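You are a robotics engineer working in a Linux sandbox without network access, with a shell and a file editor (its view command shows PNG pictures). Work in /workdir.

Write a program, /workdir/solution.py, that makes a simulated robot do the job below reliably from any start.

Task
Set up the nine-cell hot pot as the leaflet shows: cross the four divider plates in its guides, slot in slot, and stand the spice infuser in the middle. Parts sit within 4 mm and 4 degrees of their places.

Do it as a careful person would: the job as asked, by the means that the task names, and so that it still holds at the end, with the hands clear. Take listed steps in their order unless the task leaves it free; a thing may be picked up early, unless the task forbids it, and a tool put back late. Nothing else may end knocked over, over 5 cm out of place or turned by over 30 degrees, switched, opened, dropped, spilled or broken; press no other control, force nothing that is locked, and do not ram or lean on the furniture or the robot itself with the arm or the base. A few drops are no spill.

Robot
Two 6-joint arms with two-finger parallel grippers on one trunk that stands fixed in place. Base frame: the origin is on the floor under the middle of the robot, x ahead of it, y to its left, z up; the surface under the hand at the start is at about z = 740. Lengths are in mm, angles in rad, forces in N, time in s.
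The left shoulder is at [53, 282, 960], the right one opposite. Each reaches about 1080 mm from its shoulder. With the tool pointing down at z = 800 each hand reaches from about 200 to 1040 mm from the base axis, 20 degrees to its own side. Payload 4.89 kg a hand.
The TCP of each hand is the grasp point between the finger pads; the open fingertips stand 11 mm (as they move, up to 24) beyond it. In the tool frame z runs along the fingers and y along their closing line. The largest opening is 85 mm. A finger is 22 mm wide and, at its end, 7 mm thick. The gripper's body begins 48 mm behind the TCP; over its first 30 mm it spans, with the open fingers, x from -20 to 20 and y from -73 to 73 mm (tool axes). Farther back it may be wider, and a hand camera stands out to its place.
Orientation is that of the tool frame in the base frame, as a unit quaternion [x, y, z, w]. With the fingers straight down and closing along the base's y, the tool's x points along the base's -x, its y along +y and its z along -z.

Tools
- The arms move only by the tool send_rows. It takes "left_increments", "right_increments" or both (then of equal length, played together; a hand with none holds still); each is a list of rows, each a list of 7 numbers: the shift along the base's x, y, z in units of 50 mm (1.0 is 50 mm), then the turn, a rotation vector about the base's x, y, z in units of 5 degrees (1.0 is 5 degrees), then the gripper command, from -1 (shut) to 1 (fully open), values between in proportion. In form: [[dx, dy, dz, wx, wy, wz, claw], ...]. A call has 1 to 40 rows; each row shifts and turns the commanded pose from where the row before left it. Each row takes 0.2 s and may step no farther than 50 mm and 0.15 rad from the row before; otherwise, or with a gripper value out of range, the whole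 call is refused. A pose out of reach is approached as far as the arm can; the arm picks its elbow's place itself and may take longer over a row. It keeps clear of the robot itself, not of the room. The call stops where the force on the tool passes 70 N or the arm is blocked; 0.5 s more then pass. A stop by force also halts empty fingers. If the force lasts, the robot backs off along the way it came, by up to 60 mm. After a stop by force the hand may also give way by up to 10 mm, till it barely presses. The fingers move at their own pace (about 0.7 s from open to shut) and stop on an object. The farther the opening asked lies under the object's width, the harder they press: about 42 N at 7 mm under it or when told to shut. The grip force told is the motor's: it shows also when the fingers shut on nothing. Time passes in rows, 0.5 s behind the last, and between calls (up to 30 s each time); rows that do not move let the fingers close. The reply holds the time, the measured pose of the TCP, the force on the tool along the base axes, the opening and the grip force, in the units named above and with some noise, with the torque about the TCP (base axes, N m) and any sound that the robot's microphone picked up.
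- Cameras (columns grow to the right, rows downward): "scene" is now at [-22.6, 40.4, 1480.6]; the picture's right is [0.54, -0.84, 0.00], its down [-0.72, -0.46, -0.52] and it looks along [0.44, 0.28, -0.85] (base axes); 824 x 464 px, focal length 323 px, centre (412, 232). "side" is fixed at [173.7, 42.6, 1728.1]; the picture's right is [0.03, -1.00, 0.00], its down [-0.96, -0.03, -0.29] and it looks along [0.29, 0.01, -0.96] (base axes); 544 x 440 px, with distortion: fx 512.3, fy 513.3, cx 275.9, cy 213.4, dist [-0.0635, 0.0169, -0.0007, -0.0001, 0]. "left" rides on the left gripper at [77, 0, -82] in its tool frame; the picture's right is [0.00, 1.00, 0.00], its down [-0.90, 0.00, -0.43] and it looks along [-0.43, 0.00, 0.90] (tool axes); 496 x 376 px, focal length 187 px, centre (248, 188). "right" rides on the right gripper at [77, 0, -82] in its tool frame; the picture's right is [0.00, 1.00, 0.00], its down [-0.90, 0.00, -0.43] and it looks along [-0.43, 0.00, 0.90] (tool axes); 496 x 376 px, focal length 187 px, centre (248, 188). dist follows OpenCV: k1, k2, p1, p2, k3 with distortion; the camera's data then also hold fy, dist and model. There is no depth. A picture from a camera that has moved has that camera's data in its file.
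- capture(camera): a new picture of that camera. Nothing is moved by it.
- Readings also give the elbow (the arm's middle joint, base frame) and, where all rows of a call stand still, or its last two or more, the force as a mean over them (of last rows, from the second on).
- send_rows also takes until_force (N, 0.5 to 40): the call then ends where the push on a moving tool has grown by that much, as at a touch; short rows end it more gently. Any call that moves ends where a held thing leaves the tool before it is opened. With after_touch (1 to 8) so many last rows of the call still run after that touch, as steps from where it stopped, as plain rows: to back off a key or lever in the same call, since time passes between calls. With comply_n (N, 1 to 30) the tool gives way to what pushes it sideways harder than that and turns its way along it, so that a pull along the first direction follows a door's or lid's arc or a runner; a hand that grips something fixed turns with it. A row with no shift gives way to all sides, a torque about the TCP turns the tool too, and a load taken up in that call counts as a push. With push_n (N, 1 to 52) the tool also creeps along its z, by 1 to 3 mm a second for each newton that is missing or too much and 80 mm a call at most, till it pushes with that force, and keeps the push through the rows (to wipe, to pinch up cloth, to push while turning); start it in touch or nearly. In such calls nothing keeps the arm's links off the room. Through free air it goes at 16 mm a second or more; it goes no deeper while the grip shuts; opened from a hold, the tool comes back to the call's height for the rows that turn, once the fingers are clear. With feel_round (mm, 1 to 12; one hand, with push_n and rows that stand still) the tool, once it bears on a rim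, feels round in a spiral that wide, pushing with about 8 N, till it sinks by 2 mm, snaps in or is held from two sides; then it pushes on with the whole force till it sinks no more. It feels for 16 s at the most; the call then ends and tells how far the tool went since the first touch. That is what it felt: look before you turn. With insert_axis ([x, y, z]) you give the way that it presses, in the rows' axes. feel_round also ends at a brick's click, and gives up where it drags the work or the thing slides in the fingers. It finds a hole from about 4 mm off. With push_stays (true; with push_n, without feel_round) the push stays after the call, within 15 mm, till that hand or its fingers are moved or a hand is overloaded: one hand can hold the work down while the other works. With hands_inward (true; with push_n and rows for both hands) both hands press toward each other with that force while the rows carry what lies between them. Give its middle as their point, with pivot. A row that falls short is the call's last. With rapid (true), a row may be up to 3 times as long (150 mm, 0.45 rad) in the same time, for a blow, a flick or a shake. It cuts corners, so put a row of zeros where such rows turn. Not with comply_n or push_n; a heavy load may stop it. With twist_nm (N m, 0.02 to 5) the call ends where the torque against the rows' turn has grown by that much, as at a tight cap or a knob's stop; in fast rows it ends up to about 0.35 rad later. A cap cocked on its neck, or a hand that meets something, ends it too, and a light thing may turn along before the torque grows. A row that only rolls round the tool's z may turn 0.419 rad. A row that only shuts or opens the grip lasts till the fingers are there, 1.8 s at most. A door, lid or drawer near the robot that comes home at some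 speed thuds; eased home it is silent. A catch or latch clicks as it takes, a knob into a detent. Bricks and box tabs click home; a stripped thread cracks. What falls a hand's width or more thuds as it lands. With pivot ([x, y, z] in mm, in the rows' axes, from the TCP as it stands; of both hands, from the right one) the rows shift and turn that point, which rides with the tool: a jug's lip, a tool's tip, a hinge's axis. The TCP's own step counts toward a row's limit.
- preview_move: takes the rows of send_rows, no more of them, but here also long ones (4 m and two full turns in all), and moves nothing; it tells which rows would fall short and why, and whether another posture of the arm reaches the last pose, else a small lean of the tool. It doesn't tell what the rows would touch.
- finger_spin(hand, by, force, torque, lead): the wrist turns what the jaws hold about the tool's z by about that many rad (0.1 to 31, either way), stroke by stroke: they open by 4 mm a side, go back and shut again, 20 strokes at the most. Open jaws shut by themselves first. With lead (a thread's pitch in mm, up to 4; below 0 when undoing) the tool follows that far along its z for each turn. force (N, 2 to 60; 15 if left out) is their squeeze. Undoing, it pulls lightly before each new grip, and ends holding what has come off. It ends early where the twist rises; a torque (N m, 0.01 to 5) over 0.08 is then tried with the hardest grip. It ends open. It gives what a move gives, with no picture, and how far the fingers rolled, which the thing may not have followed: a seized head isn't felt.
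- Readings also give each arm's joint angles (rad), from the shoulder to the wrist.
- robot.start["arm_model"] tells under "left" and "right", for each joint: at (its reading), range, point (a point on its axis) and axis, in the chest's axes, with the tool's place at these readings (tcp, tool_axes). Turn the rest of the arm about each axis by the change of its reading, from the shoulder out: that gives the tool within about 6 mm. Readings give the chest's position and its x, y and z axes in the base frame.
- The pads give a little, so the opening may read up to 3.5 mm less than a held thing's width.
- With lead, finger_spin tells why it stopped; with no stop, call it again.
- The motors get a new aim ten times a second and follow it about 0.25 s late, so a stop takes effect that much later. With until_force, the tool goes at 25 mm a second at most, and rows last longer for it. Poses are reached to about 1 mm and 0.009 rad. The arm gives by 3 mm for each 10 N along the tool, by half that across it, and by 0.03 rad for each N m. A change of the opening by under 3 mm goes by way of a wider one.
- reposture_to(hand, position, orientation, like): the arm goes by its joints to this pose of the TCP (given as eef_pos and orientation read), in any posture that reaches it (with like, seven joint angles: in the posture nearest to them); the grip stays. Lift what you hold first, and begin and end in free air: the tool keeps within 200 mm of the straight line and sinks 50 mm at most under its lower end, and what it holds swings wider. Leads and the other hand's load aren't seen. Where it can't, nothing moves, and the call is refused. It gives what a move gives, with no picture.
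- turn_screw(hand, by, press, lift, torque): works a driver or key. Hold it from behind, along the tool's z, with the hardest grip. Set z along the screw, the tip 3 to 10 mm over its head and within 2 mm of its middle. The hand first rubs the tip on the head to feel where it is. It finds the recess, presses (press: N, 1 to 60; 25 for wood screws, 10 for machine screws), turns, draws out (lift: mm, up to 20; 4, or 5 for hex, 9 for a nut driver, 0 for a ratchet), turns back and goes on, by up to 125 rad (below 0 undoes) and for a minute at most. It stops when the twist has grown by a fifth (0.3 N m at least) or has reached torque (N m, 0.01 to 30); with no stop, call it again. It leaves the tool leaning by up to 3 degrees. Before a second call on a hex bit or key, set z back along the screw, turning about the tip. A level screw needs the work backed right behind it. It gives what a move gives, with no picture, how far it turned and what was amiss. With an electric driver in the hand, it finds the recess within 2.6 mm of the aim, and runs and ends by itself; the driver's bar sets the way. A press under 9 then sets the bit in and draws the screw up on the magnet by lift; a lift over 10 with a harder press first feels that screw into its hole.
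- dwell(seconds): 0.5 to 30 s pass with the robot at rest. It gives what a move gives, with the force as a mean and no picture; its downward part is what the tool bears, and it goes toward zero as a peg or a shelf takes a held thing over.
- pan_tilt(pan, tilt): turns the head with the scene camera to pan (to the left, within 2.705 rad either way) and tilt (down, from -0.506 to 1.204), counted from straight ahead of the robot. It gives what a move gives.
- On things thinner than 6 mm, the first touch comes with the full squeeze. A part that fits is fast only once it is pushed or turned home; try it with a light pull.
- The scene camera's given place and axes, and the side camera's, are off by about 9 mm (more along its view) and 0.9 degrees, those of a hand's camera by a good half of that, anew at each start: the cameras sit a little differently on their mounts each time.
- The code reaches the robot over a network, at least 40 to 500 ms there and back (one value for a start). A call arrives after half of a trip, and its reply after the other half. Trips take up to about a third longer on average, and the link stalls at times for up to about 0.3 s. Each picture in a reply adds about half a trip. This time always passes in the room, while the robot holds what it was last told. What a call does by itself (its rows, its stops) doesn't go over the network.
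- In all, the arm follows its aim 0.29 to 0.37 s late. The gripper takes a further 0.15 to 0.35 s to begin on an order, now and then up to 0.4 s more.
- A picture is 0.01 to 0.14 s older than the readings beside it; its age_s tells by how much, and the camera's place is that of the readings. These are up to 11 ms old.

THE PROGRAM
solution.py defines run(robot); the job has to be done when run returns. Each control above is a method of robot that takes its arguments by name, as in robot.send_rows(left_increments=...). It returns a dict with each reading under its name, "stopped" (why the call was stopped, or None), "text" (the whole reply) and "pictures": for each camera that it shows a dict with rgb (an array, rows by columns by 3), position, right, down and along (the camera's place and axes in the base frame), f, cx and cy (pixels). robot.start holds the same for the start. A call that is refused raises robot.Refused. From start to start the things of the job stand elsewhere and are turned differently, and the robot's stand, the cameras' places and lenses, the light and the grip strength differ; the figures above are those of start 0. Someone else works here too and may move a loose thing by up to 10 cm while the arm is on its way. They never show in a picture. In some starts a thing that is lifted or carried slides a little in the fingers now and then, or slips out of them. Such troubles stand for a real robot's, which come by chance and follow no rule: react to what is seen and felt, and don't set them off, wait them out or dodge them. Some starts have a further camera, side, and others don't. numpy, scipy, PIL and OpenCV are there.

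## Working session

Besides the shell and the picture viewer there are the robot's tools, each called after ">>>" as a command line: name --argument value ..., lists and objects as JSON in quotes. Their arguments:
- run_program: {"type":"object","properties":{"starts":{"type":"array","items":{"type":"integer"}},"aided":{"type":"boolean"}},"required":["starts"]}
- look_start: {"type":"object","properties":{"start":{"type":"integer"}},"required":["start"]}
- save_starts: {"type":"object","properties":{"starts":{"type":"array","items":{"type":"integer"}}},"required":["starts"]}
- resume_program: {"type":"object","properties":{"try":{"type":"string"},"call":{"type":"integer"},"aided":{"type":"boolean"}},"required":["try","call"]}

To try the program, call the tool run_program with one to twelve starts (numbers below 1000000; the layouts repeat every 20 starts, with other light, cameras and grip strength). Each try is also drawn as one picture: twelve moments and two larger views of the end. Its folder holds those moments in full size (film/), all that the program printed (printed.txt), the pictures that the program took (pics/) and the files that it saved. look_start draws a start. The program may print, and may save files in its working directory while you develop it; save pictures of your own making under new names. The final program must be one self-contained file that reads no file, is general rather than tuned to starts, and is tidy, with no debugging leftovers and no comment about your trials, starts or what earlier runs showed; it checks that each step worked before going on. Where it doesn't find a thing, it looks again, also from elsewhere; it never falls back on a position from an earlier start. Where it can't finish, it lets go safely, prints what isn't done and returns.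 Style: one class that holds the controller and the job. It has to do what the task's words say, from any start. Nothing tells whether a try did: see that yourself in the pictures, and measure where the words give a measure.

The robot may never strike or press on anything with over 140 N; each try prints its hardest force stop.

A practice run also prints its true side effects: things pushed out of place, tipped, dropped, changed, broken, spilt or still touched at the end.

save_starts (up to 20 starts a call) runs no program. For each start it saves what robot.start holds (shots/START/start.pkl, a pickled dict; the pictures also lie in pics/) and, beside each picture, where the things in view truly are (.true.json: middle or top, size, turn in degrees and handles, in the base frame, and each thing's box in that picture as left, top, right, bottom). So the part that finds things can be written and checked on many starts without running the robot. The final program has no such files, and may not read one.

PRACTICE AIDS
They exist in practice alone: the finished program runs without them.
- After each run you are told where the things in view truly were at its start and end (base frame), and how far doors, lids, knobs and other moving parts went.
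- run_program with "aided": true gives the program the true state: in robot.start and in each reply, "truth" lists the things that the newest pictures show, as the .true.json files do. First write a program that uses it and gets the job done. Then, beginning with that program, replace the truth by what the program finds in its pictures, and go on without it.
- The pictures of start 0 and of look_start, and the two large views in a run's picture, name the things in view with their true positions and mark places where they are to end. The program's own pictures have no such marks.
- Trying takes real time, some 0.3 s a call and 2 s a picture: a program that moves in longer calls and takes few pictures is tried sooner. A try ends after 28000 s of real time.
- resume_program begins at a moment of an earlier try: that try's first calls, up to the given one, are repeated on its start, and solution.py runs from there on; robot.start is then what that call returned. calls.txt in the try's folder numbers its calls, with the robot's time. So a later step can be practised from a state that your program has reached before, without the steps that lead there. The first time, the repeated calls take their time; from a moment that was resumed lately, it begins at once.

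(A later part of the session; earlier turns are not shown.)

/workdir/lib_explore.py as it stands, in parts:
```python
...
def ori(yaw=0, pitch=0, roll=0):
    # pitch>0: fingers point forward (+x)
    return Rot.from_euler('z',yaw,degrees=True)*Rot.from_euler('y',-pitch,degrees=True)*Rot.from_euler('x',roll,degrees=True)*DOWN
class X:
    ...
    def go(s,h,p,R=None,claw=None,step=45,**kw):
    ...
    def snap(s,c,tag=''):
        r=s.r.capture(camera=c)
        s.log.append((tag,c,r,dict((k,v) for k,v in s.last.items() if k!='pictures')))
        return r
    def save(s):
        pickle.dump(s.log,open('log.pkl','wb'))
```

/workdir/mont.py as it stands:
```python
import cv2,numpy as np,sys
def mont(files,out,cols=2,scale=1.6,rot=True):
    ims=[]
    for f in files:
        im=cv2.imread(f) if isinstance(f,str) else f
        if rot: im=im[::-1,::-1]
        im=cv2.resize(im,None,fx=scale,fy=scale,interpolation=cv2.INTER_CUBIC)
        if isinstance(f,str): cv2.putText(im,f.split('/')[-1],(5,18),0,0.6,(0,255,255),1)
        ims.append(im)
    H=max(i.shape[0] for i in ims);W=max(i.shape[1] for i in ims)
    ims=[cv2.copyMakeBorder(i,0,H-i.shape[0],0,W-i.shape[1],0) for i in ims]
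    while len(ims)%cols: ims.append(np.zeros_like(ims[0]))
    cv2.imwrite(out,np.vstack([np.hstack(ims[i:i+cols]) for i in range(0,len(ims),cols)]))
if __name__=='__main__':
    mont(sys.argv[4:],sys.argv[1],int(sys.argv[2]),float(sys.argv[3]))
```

View /workdir/tmp/a.png

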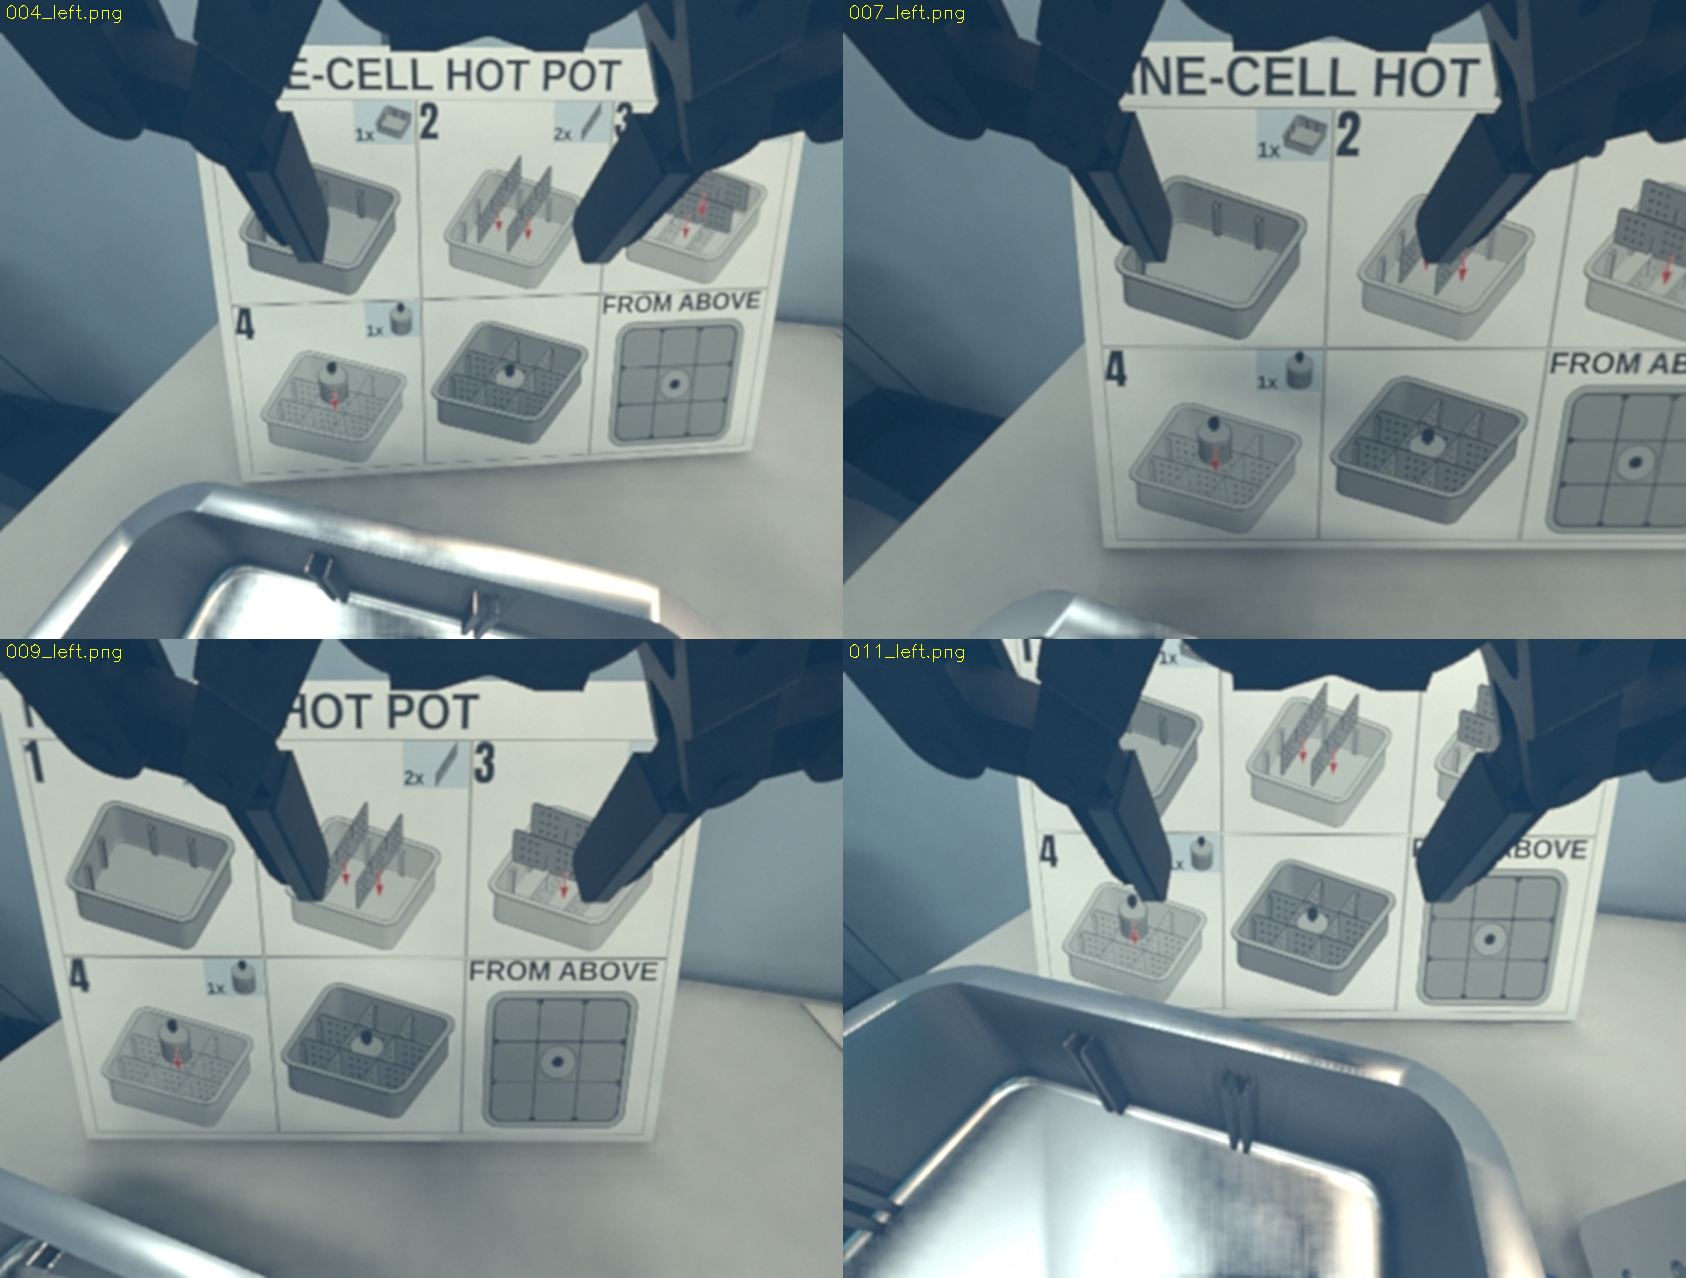

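View /workdir/tmp/b.png

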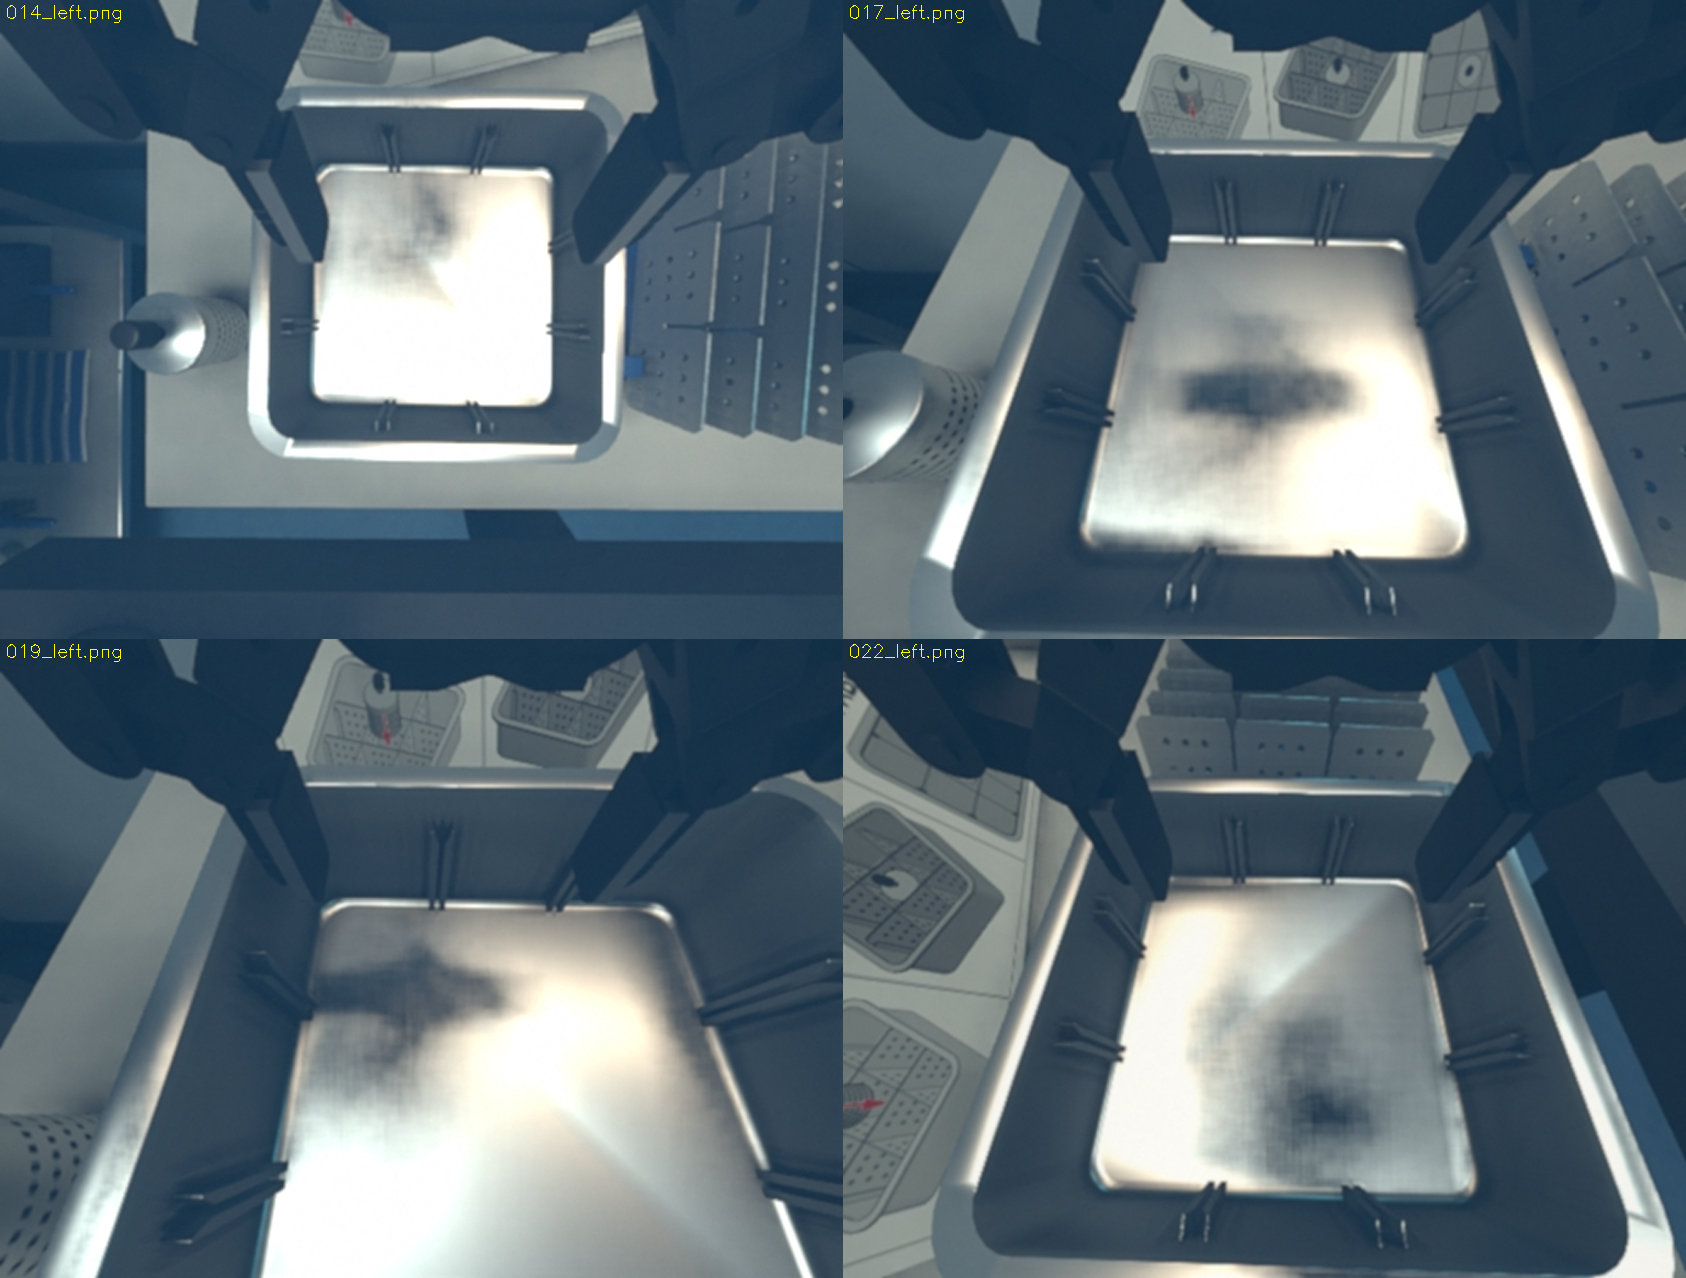

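View /workdir/tmp/c.png

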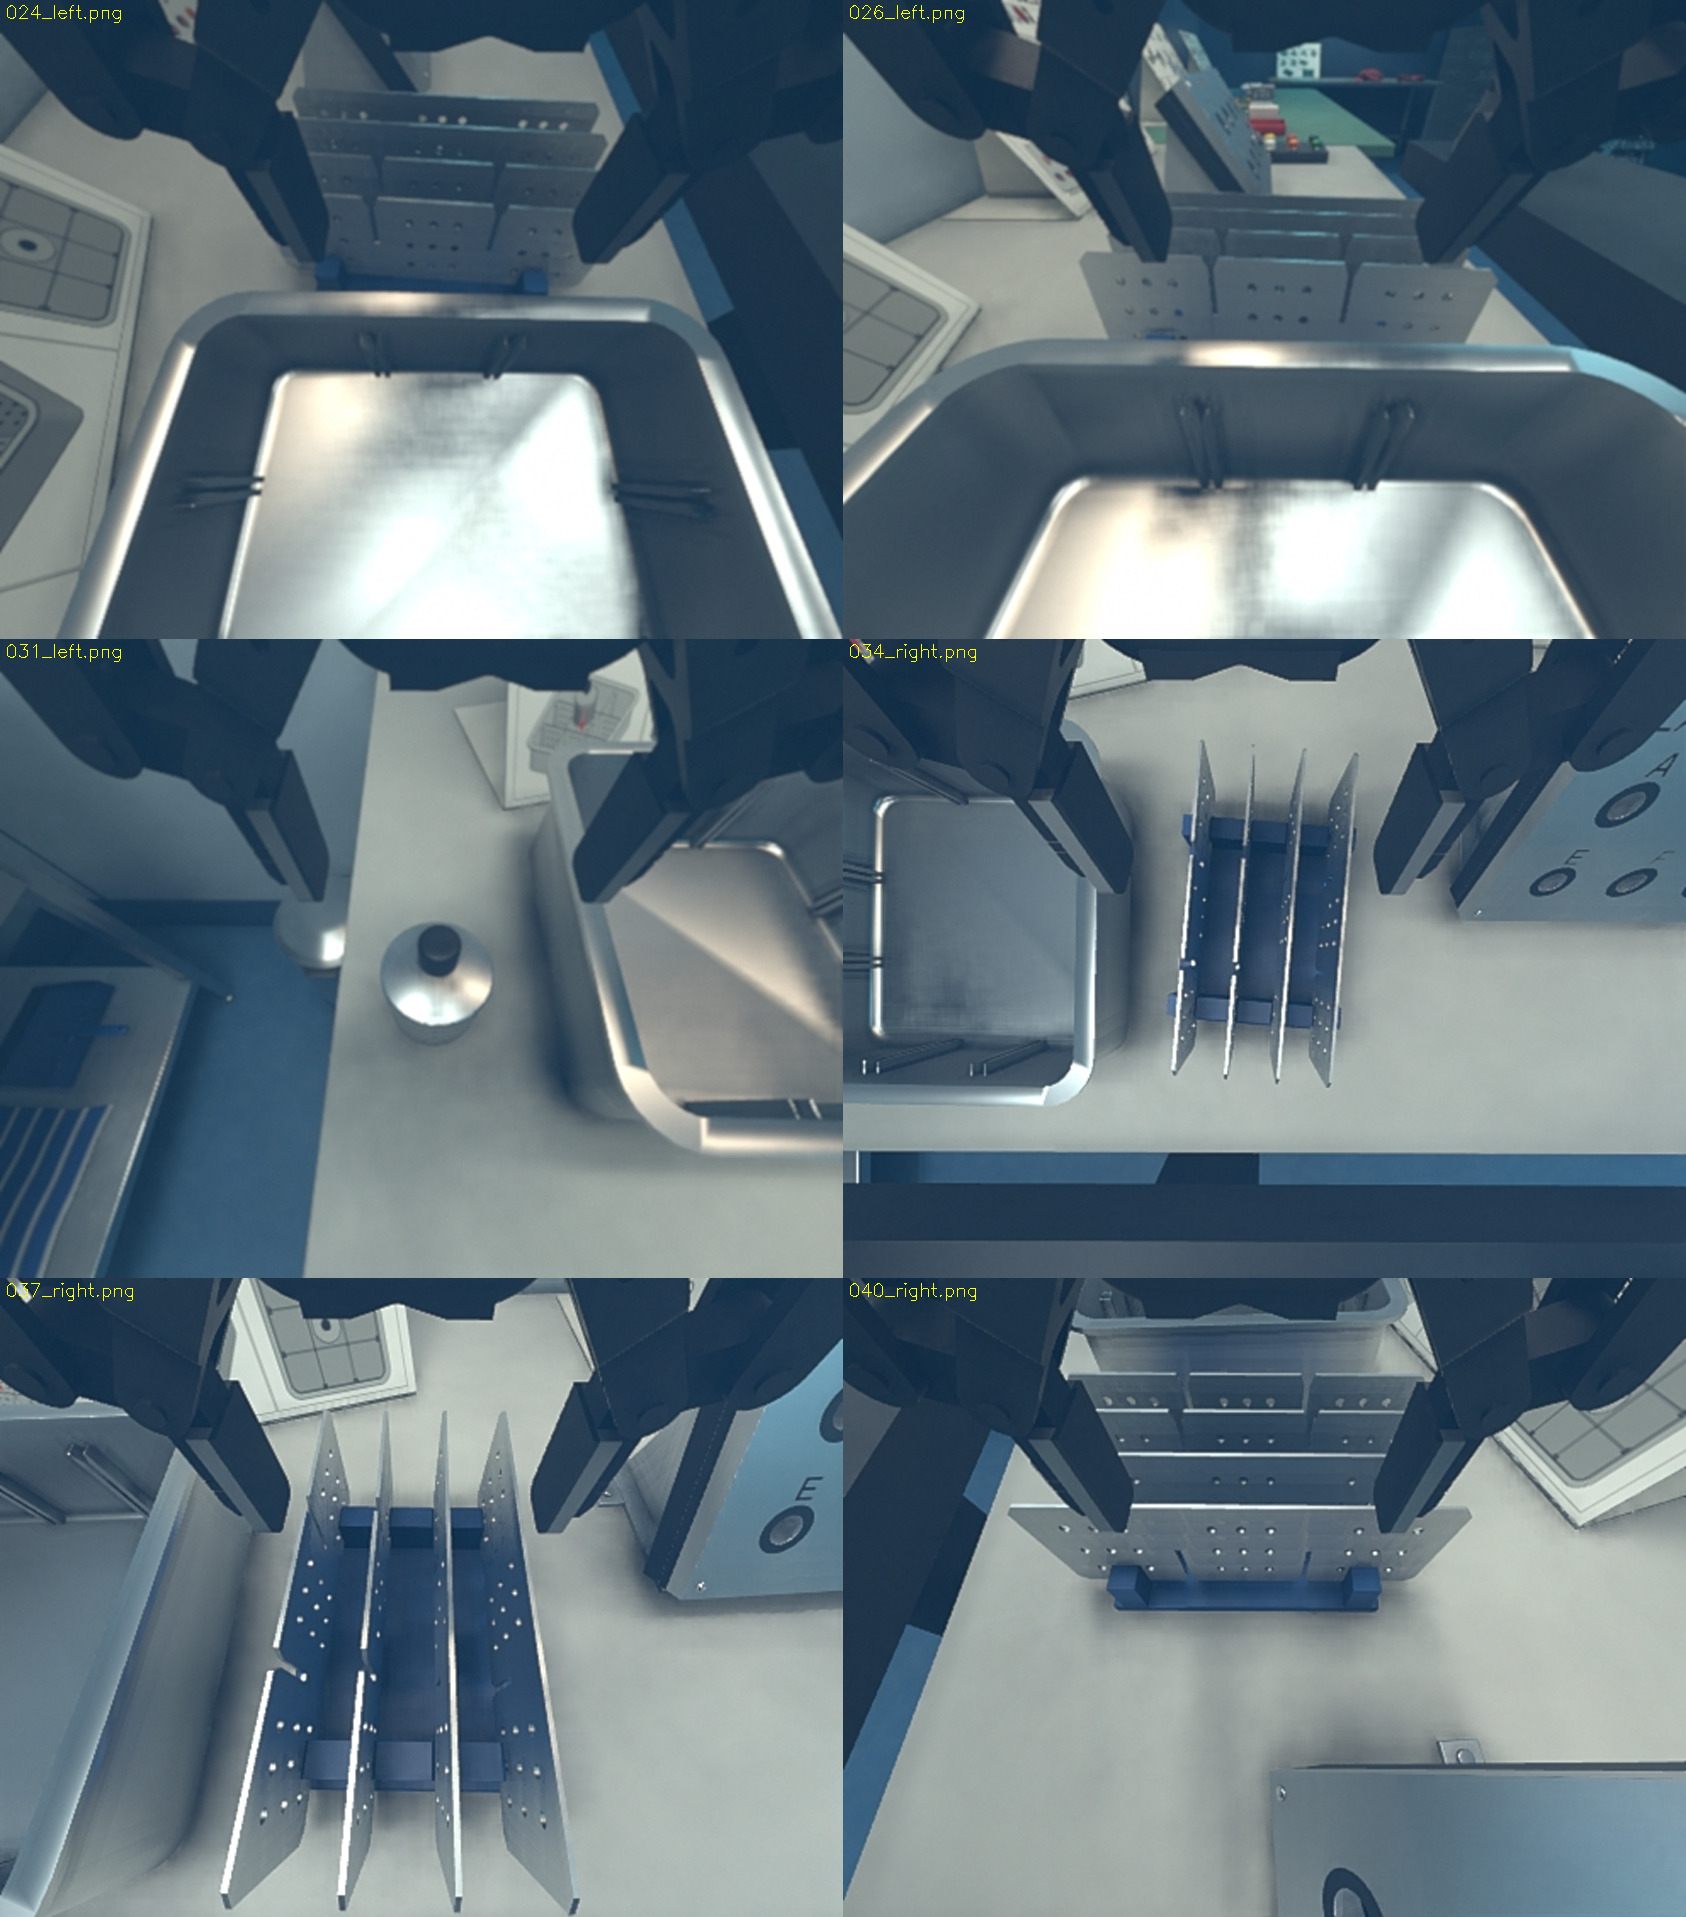

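```bash
cd /workdir; cat lib_explore.py > solution.py; cat >> solution.py <<'EOF'
def run(robot):
    x=X(robot)
    def show(t,h='right'):
        print(t,x.last['t'],x.last[h+'_eef_pos'],x.last[h+'_orientation'],x.last[h+'_ft_force'],x.last[h+'_finger_gap'])
    def rows(r,**k):
        x.last=robot.send_rows(right_increments=r,**k)
    Z=[0,0,0,0,0,0,1]
    show('start')
    rows([[-.8,0,0,0,0,0,1]]*3); show('-120x')
    rows([Z]); show('zero')
    rows([Z]*3); show('zero')
    x.last=robot.dwell(seconds=1); show('dwell')
    for i in range(4):
        rows([[0,0.01,0,0,0,0,1]]); show('+.5y')
    for i in range(4):
        rows([[0,-0.01,0,0,0,0,1]]); show('-.5y')
    for i in range(3):
        rows([[0,0,0,0,0,0.04,1]]); show('+.2deg')
    for i in range(3):
        rows([[0,0,0,0,0,-0.04,1]]); show('-.2deg')
    rows([[0,0.8,0,0,0,0,1]]*3+[Z]*2); show('+120y')
    rows([Z]*3); show('zero')
    rows([[0,0,-0.1,0,0,0,1]]*8); show('-40z')
    rows([Z]*3); show('zero')
    rows([[0,0,-0.1,0,0,0,1]]*8,until_force=5); show('-40z')
    rows([Z]*3); show('zero')
    x.go('left',[480,520,1050],ori())
    def view(p,R,tag):
        x.go('right',p,R); x.last=robot.dwell(seconds=0.5); x.snap('right',tag)
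    view([420,-90,1000],ori(0,0),'hi')
    view([420,160,1000],ori(0,0),'pot')
    view([420,160,930],ori(0,-25),'pot')
    view([440,160,900],ori(0,0),'pot')
    view([480,200,830],ori(0,0),'pot')
    view([440,120,830],ori(0,20),'pot')
    view([420,160,900],ori(45,0),'pot')
    view([420,180,900],ori(90,0),'pot')
    view([420,160,930],ori(90,-25),'pot')
    view([460,220,830],ori(90,0),'pot')
    view([420,160,900],ori(0,0),'pot')
    view([420,140,900],ori(-90,0),'pot')
    view([420,160,930],ori(-90,-25),'pot')
    view([420,20,900],ori(-90,0),'plates')
    view([420,-40,880],ori(-90,0),'plates')
    view([420,-90,900],ori(-45,0),'plates')
    view([420,-90,900],ori(0,0),'plates')
    view([420,-90,900],ori(45,0),'plates')
    view([420,-150,880],ori(86,0),'plates')
    view([420,-190,860],ori(86,0),'plates')
    view([420,-90,950],ori(0,0),'plates')
    x.go('right',[420,-200,1000],ori(0,0))
    def view(p,R,tag):
        x.go('left',p,R); x.last=robot.dwell(seconds=0.5); x.snap('left',tag)
    view([400,374,900],ori(0,0),'inf')
    view([375,440,870],ori(-90,0),'inf')
    view([375,470,830],ori(-90,35),'inf')
    x.go('left',[400,470,950],ori(-90,0))
    x.snap('scene')
    x.save()
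EOF
```

```text
(no output)
```

>>> run_program --starts '[0]' --aided true

```text
start 0: the program ran to its end; ended at 142 s after 100 calls; force stops 0; side effects: none; picture: runs/004_start0/film.png
truly, at the start (base frame, mm): square pot middle [419.0, 160.0, 785.0], turned -91.0 degrees; divider plate middle [422.0, -37.0, 792.0], turned -4.0 degrees; divider plate middle [419.0, -73.0, 792.0], turned -4.0 degrees; divider plate middle [416.0, -109.0, 792.0], turned -4.0 degrees; divider plate middle [414.0, -145.0, 792.0], turned -4.0 degrees; spice infuser middle [375.0, 374.0, 792.0], turned -179.0 degrees; leaflet middle [729.0, 117.0, 873.0], turned -76.0 degrees; test key middle [442.0, -490.0, 811.0], slid to -0.0 (shut 0.0, open 3.0); plate holder middle [418.0, -89.0, 758.0], turned -94.0 degrees; leaflet middle [785.0, -520.0, 873.0], turned -90.0 degrees
truly, at the end (base frame, mm): square pot middle [419.0, 160.0, 785.0], turned -91.0 degrees; divider plate middle [422.0, -37.0, 792.0], turned -4.0 degrees; divider plate middle [419.0, -73.0, 792.0], turned -4.0 degrees; divider plate middle [416.0, -109.0, 792.0], turned -4.0 degrees; divider plate middle [414.0, -145.0, 792.0], turned -4.0 degrees; spice infuser middle [375.0, 374.0, 792.0], turned -179.0 degrees; plate holder middle [418.0, -89.0, 758.0], turned -94.0 degrees; test key middle [442.0, -490.0, 811.0], slid to -0.0 (shut 0.0, open 3.0)
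truly, parts that move: test key slides from 0 (shut) to 3 (open) mm: -0 at the start, -0 to -0 on the way, -0 at the end
[] 39.1 [-1.7, -0.4, -0.1] 85.0
right go [ 420  160 1000] err [-2.9 -0.3 -1.8] [-0.11  0.    0.  ] None [] 43.4 [0.4, -0.4, -0.2] 85.0
right go [420 160 930] err [1.1 1.  2.2] [ 0.02 -0.04  0.11] None [] 47.2 [-0.1, 0.5, 0.3] 85.0
right go [440 160 900] err [-0.4  1.6  0.8] [ 0.11  0.34 -0.23] None [] 51.2 [-0.2, 0.0, -0.6] 85.0
right go [480 200 830] err [ 1.4 -2.7  1.6] [-0.23 -0.23  0.34] None [] 54.7 [-0.3, -0.6, 1.0] 85.0
right go [440 120 830] err [-0.5  2.1 -0.7] [ 0.23 -0.15  0.04] None [] 58.4 [0.7, -0.1, 1.0] 85.0
right go [420 160 900] err [-0.2  0.3 -1.9] [-0.09  0.21 -0.23] None [] 62.9 [0.3, -0.6, -0.2] 85.0
right go [420 180 900] err [1.6 0.5 0.1] [-0.24  0.08  0.32] None [] 67.2 [-0.7, -0.3, 0.1] 85.0
right go [420 160 930] err [-0.3 -0.1  0.5] [0.35 0.   0.  ] None [] 71.0 [0.7, 1.1, 0.2] 85.0
right go [460 220 830] err [ 1.  -1.   0.1] [ 0.16 -0.   -0.16] None [] 74.8 [0.2, 0.0, 0.0] 85.0
right go [420 160 900] err [ 0.   0.5 -0.5] [0.46 0.   0.11] None [] 80.2 [-0.6, 0.5, 0.3] 85.0
right go [420 140 900] err [-0.9  0.2  1.3] [ 0.32  0.32 -0.08] None [] 85.6 [0.8, 0.0, 0.8] 85.0
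right go [420 160 930] err [ 0.8  0.2 -0.6] [-0.5  0.  -0. ] None [] 89.3 [0.3, 1.7, 0.9] 85.0
right go [420  20 900] err [0.1 0.2 1.4] [ 0.41 -0.24 -0.  ] None [] 93.2 [0.1, -0.2, 0.2] 85.0
right go [420 -40 880] err [-0.7 -1.3  0.1] [ 0.16  0.16 -0.  ] None [] 96.5 [0.0, -0.2, -0.4] 85.0
right go [420 -90 900] err [-0.1 -0.1 -0.7] [ 0.11 -0.04  0.23] None [] 100.7 [0.4, -0.5, -0.2] 85.0
right go [420 -90 900] err [-0.4 -0.1  1. ] [ 0.    0.23 -0.11] None [] 105.0 [-0.3, 0.2, -0.4] 85.0
right go [420 -90 900] err [0.9 0.1 0.4] [0.   0.   0.28] None [] 109.2 [0.2, 0.3, -0.2] 85.0
right go [ 420 -150  880] err [-0.3  1.2 -1.1] [ 0.08 -0.08  0.03] None [] 113.4 [0.1, 0.1, -0.2] 85.0
right go [ 420 -190  860] err [-0.2 -0.5  1. ] [ 0.08 -0.08 -0.13] None [] 116.7 [-1.0, -0.6, -0.7] 85.0
right go [420 -90 950] err [ 0.3  0.2 -0.5] [0.23 0.   0.23] None [] 122.0 [0.4, 0.7, 0.0] 85.0
right go [ 420 -200 1000] err [-3.5 -3.1 -1.5] [ 0.11 -0.34 -0.23] None [] 125.6 [0.4, -0.4, -0.2] 85.0
left go [400 374 900] err [ 2.   0.7 -0.7] [0.11 0.   0.  ] None [] 127.6 [0.0, 0.1, 0.2] 84.9
left go [375 440 870] err [-3.   1.   0.8] [-0.24  0.08 -0.16] None [] 133.0 [0.0, 0.1, 0.4] 84.9
left go [375 470 830] err [ 0.7 -1.2  0.4] [ 0.18 -0.46 -0.11] None [] 137.0 [0.6, -0.2, 0.2] 84.9
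left go [400 470 950] err [-1.4 -0.4  0.8] [-0.24  0.24  0.16] None [] 141.2 [-0.6, 0.1, 0.1] 84.9
```

```bash
cd /workdir; head -30 $(ls -d runs/* | tail -1)/printed.txt
```

```text
start 0.0 [577.9, -263.1, 1020.4] [0.0, 1.0, 0.0, 0.0] [0.4, -0.3, 0.4] 85.0
-120x 1.4 [457.6, -265.2, 1016.3] [0.0, 1.0, 0.0, 0.002] [0.1, 0.8, -0.5] 85.0
zero 2.6 [458.0, -265.1, 1016.3] [0.0, 1.0, 0.0, 0.0] [0.0, -0.1, 0.1] 85.0
zero 4.2 [458.0, -265.1, 1016.4] [0.0, 1.0, 0.0, 0.0] [0.1, 0.2, -0.8] 85.0
dwell 6.1 [458.0, -265.1, 1016.4] [0.0, 1.0, 0.0, 0.0] [-0.4, -0.8, 0.0] 85.0
+.5y 7.3 [457.4, -264.1, 1017.4] [0.0, 1.0, 0.0, 0.0] [0.5, 0.6, 0.2] 85.0
+.5y 8.5 [457.4, -264.0, 1019.6] [0.0, 1.0, 0.0, 0.0] [0.2, 1.1, 0.2] 85.0
+.5y 9.7 [457.9, -262.7, 1019.4] [0.0, 1.0, 0.0, 0.0] [-0.1, 0.6, 0.7] 85.0
+.5y 10.9 [457.9, -262.7, 1019.4] [0.0, 1.0, 0.0, 0.0] [-0.3, -0.4, -0.4] 85.0
-.5y 12.2 [457.9, -262.7, 1019.4] [0.0, 1.0, 0.0, 0.0] [0.5, 0.2, 0.5] 85.0
-.5y 13.3 [457.9, -262.7, 1019.4] [0.0, 1.0, 0.0, 0.0] [-0.5, -0.1, 0.1] 85.0
-.5y 14.6 [457.7, -262.8, 1020.6] [0.0, 1.0, 0.0, 0.0] [0.7, -1.0, -0.1] 85.0
-.5y 15.8 [457.7, -262.8, 1020.6] [0.0, 1.0, 0.0, 0.0] [0.9, 0.7, 0.0] 85.0
+.2deg 17.0 [456.8, -263.4, 1021.5] [0.0, 1.0, 0.0, 0.0] [-0.2, -0.3, -0.5] 85.0
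+.2deg 18.2 [458.4, -263.7, 1021.5] [-0.004, 1.0, 0.0, 0.0] [0.9, -0.6, 0.7] 85.0
+.2deg 19.4 [458.4, -263.7, 1021.6] [-0.004, 1.0, 0.0, 0.0] [-0.4, 0.5, -0.3] 85.0
-.2deg 20.6 [457.7, -262.7, 1020.3] [-0.004, 1.0, 0.0, 0.0] [0.8, -0.3, 0.8] 85.0
-.2deg 21.8 [457.7, -262.7, 1020.4] [-0.004, 1.0, 0.0, 0.0] [-0.1, 0.7, 0.5] 85.0
-.2deg 23.0 [458.3, -263.9, 1020.3] [0.0, 1.0, 0.0, 0.0] [0.3, 0.1, -0.1] 85.0
+120y 25.0 [460.9, -141.8, 1018.5] [0.0, 1.0, 0.0, 0.0] [0.1, 0.1, -0.3] 85.0
zero 26.6 [460.9, -142.0, 1018.5] [0.0, 1.0, 0.0, 0.0] [0.4, -0.5, -1.1] 85.0
-40z 29.2 [459.5, -144.0, 980.0] [0.0, 1.0, 0.0, 0.0] [-0.4, 1.0, 0.4] 85.0
zero 30.8 [459.5, -144.0, 980.2] [0.0, 1.0, 0.0, 0.0] [0.8, -0.1, -1.0] 85.0
-40z 33.4 [458.4, -143.7, 940.0] [0.0, 1.0, 0.0, 0.0] [0.4, -0.3, -0.8] 85.0
zero 35.0 [458.3, -143.7, 940.0] [0.0, 1.0, 0.0, 0.0] [0.3, -0.1, -0.4] 85.0
left go [ 480  520 1050] err [-0.1 -0.8 -1.2] [-0.23 -0.23  0.  ] None [] 37.6 [0.2, -0.5, 1.2] 84.9
right go [ 420  -90 1000] err [-0.4 -0.1 -0.7] [-0.11 -0.11  0.  ] None [] 39.1 [-1.7, -0.4, -0.1] 85.0
right go [ 420  160 1000] err [-2.9 -0.3 -1.8] [-0.11  0.    0.  ] None [] 43.4 [0.4, -0.4, -0.2] 85.0
right go [420 160 930] err [1.1 1.  2.2] [ 0.02 -0.04  0.11] None [] 47.2 [-0.1, 0.5, 0.3] 85.0
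right go [440 160 900] err [-0.4  1.6  0.8] [ 0.11  0.34 -0.23] None [] 51.2 [-0.2, 0.0, -0.6] 85.0
```

```bash
cd /workdir; cat > dev.py <<'EOF'
import numpy as np, pickle, cv2
from scipy.spatial.transform import Rotation as Rot
from mont import mont
def load(run):
    L=pickle.load(open(f'runs/{run}/log.pkl','rb'))
    return [dict(tag=t,cam=c,pic=r['pictures'][c],truth=r.get('truth'),last=l) for t,c,r,l in L]
def bgr(p): return p['rgb'][:,:,::-1].copy()
EOF
python3 -c "
from dev import *
L=load('004_start0')
for i,v in enumerate(L): print(i,v['tag'],v['cam'],v['pic']['position'],v['last'][v['cam']+'_eef_pos'] if v['cam']!='scene' else '')
mont([bgr(L[i]['pic']) for i in (1,2,3,4,5,7,8,9,12)],'tmp/a.png',3,1.25)
mont([bgr(L[i]['pic']) for i in (13,14,17,18,19,20,21,22,23)],'tmp/b.png',3,1.25)
"
```

```text
0 hi right [ 342.7  -90.5 1081.9] [419.8, -90.1, 999.4]
1 pot right [ 340.4  158.7 1080.8] [417.3, 159.3, 998.4]
2 pot right [ 385.6  160.4 1039.5] [421.1, 160.9, 932.1]
3 pot right [363.2 161.3 983.5] [439.6, 161.6, 900.8]
4 pot right [403.9 196.1 913.7] [481.2, 197.1, 831.6]
5 pot right [339.1 122.  880.3] [439.4, 122.2, 829.2]
6 pot right [365.4 105.8 980.9] [419.9, 160.3, 898.2]
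7 pot right [421.9 103.4 983. ] [421.7, 180.5, 900.2]
8 pot right [ 419.7  123.9 1037.5] [419.7, 159.9, 930.4]
9 pot right [460.7 141.1 911.8] [461.1, 219.0, 829.9]
10 pot right [343.  159.3 981.9] [420.0, 160.6, 899.4]
11 pot right [419.5 215.8 983.7] [419.1, 140.0, 900.8]
12 pot right [ 420.6  195.7 1036.4] [420.7, 160.1, 929.4]
13 plates right [419.7  96.7 983.2] [419.9, 20.4, 901.1]
14 plates right [419.6  35.5 962.2] [419.3, -41.0, 880.1]
15 plates right [365.4 -35.6 980.6] [420.1, -89.6, 898.4]
16 plates right [343.  -90.2 983.4] [419.6, -90.1, 901.0]
17 plates right [ 366.6 -144.6  982.4] [420.9, -90.0, 900.3]
18 plates right [ 413.9 -225.9  961.4] [419.7, -148.7, 878.9]
19 plates right [ 414.3 -268.4  943.7] [420.0, -191.2, 861.4]
20 plates right [ 343.2  -91.2 1031.5] [420.3, -90.0, 949.3]
21 inf left [324.7 375.3 981.1] [402.3, 375.1, 899.5]
22 inf left [371.4 518.3 952. ] [372.0, 440.9, 870.7]
23 inf left [375.3 578.7 853.5] [375.7, 468.8, 830.4]
24  scene [ -22.6   40.4 1480.6] 
```

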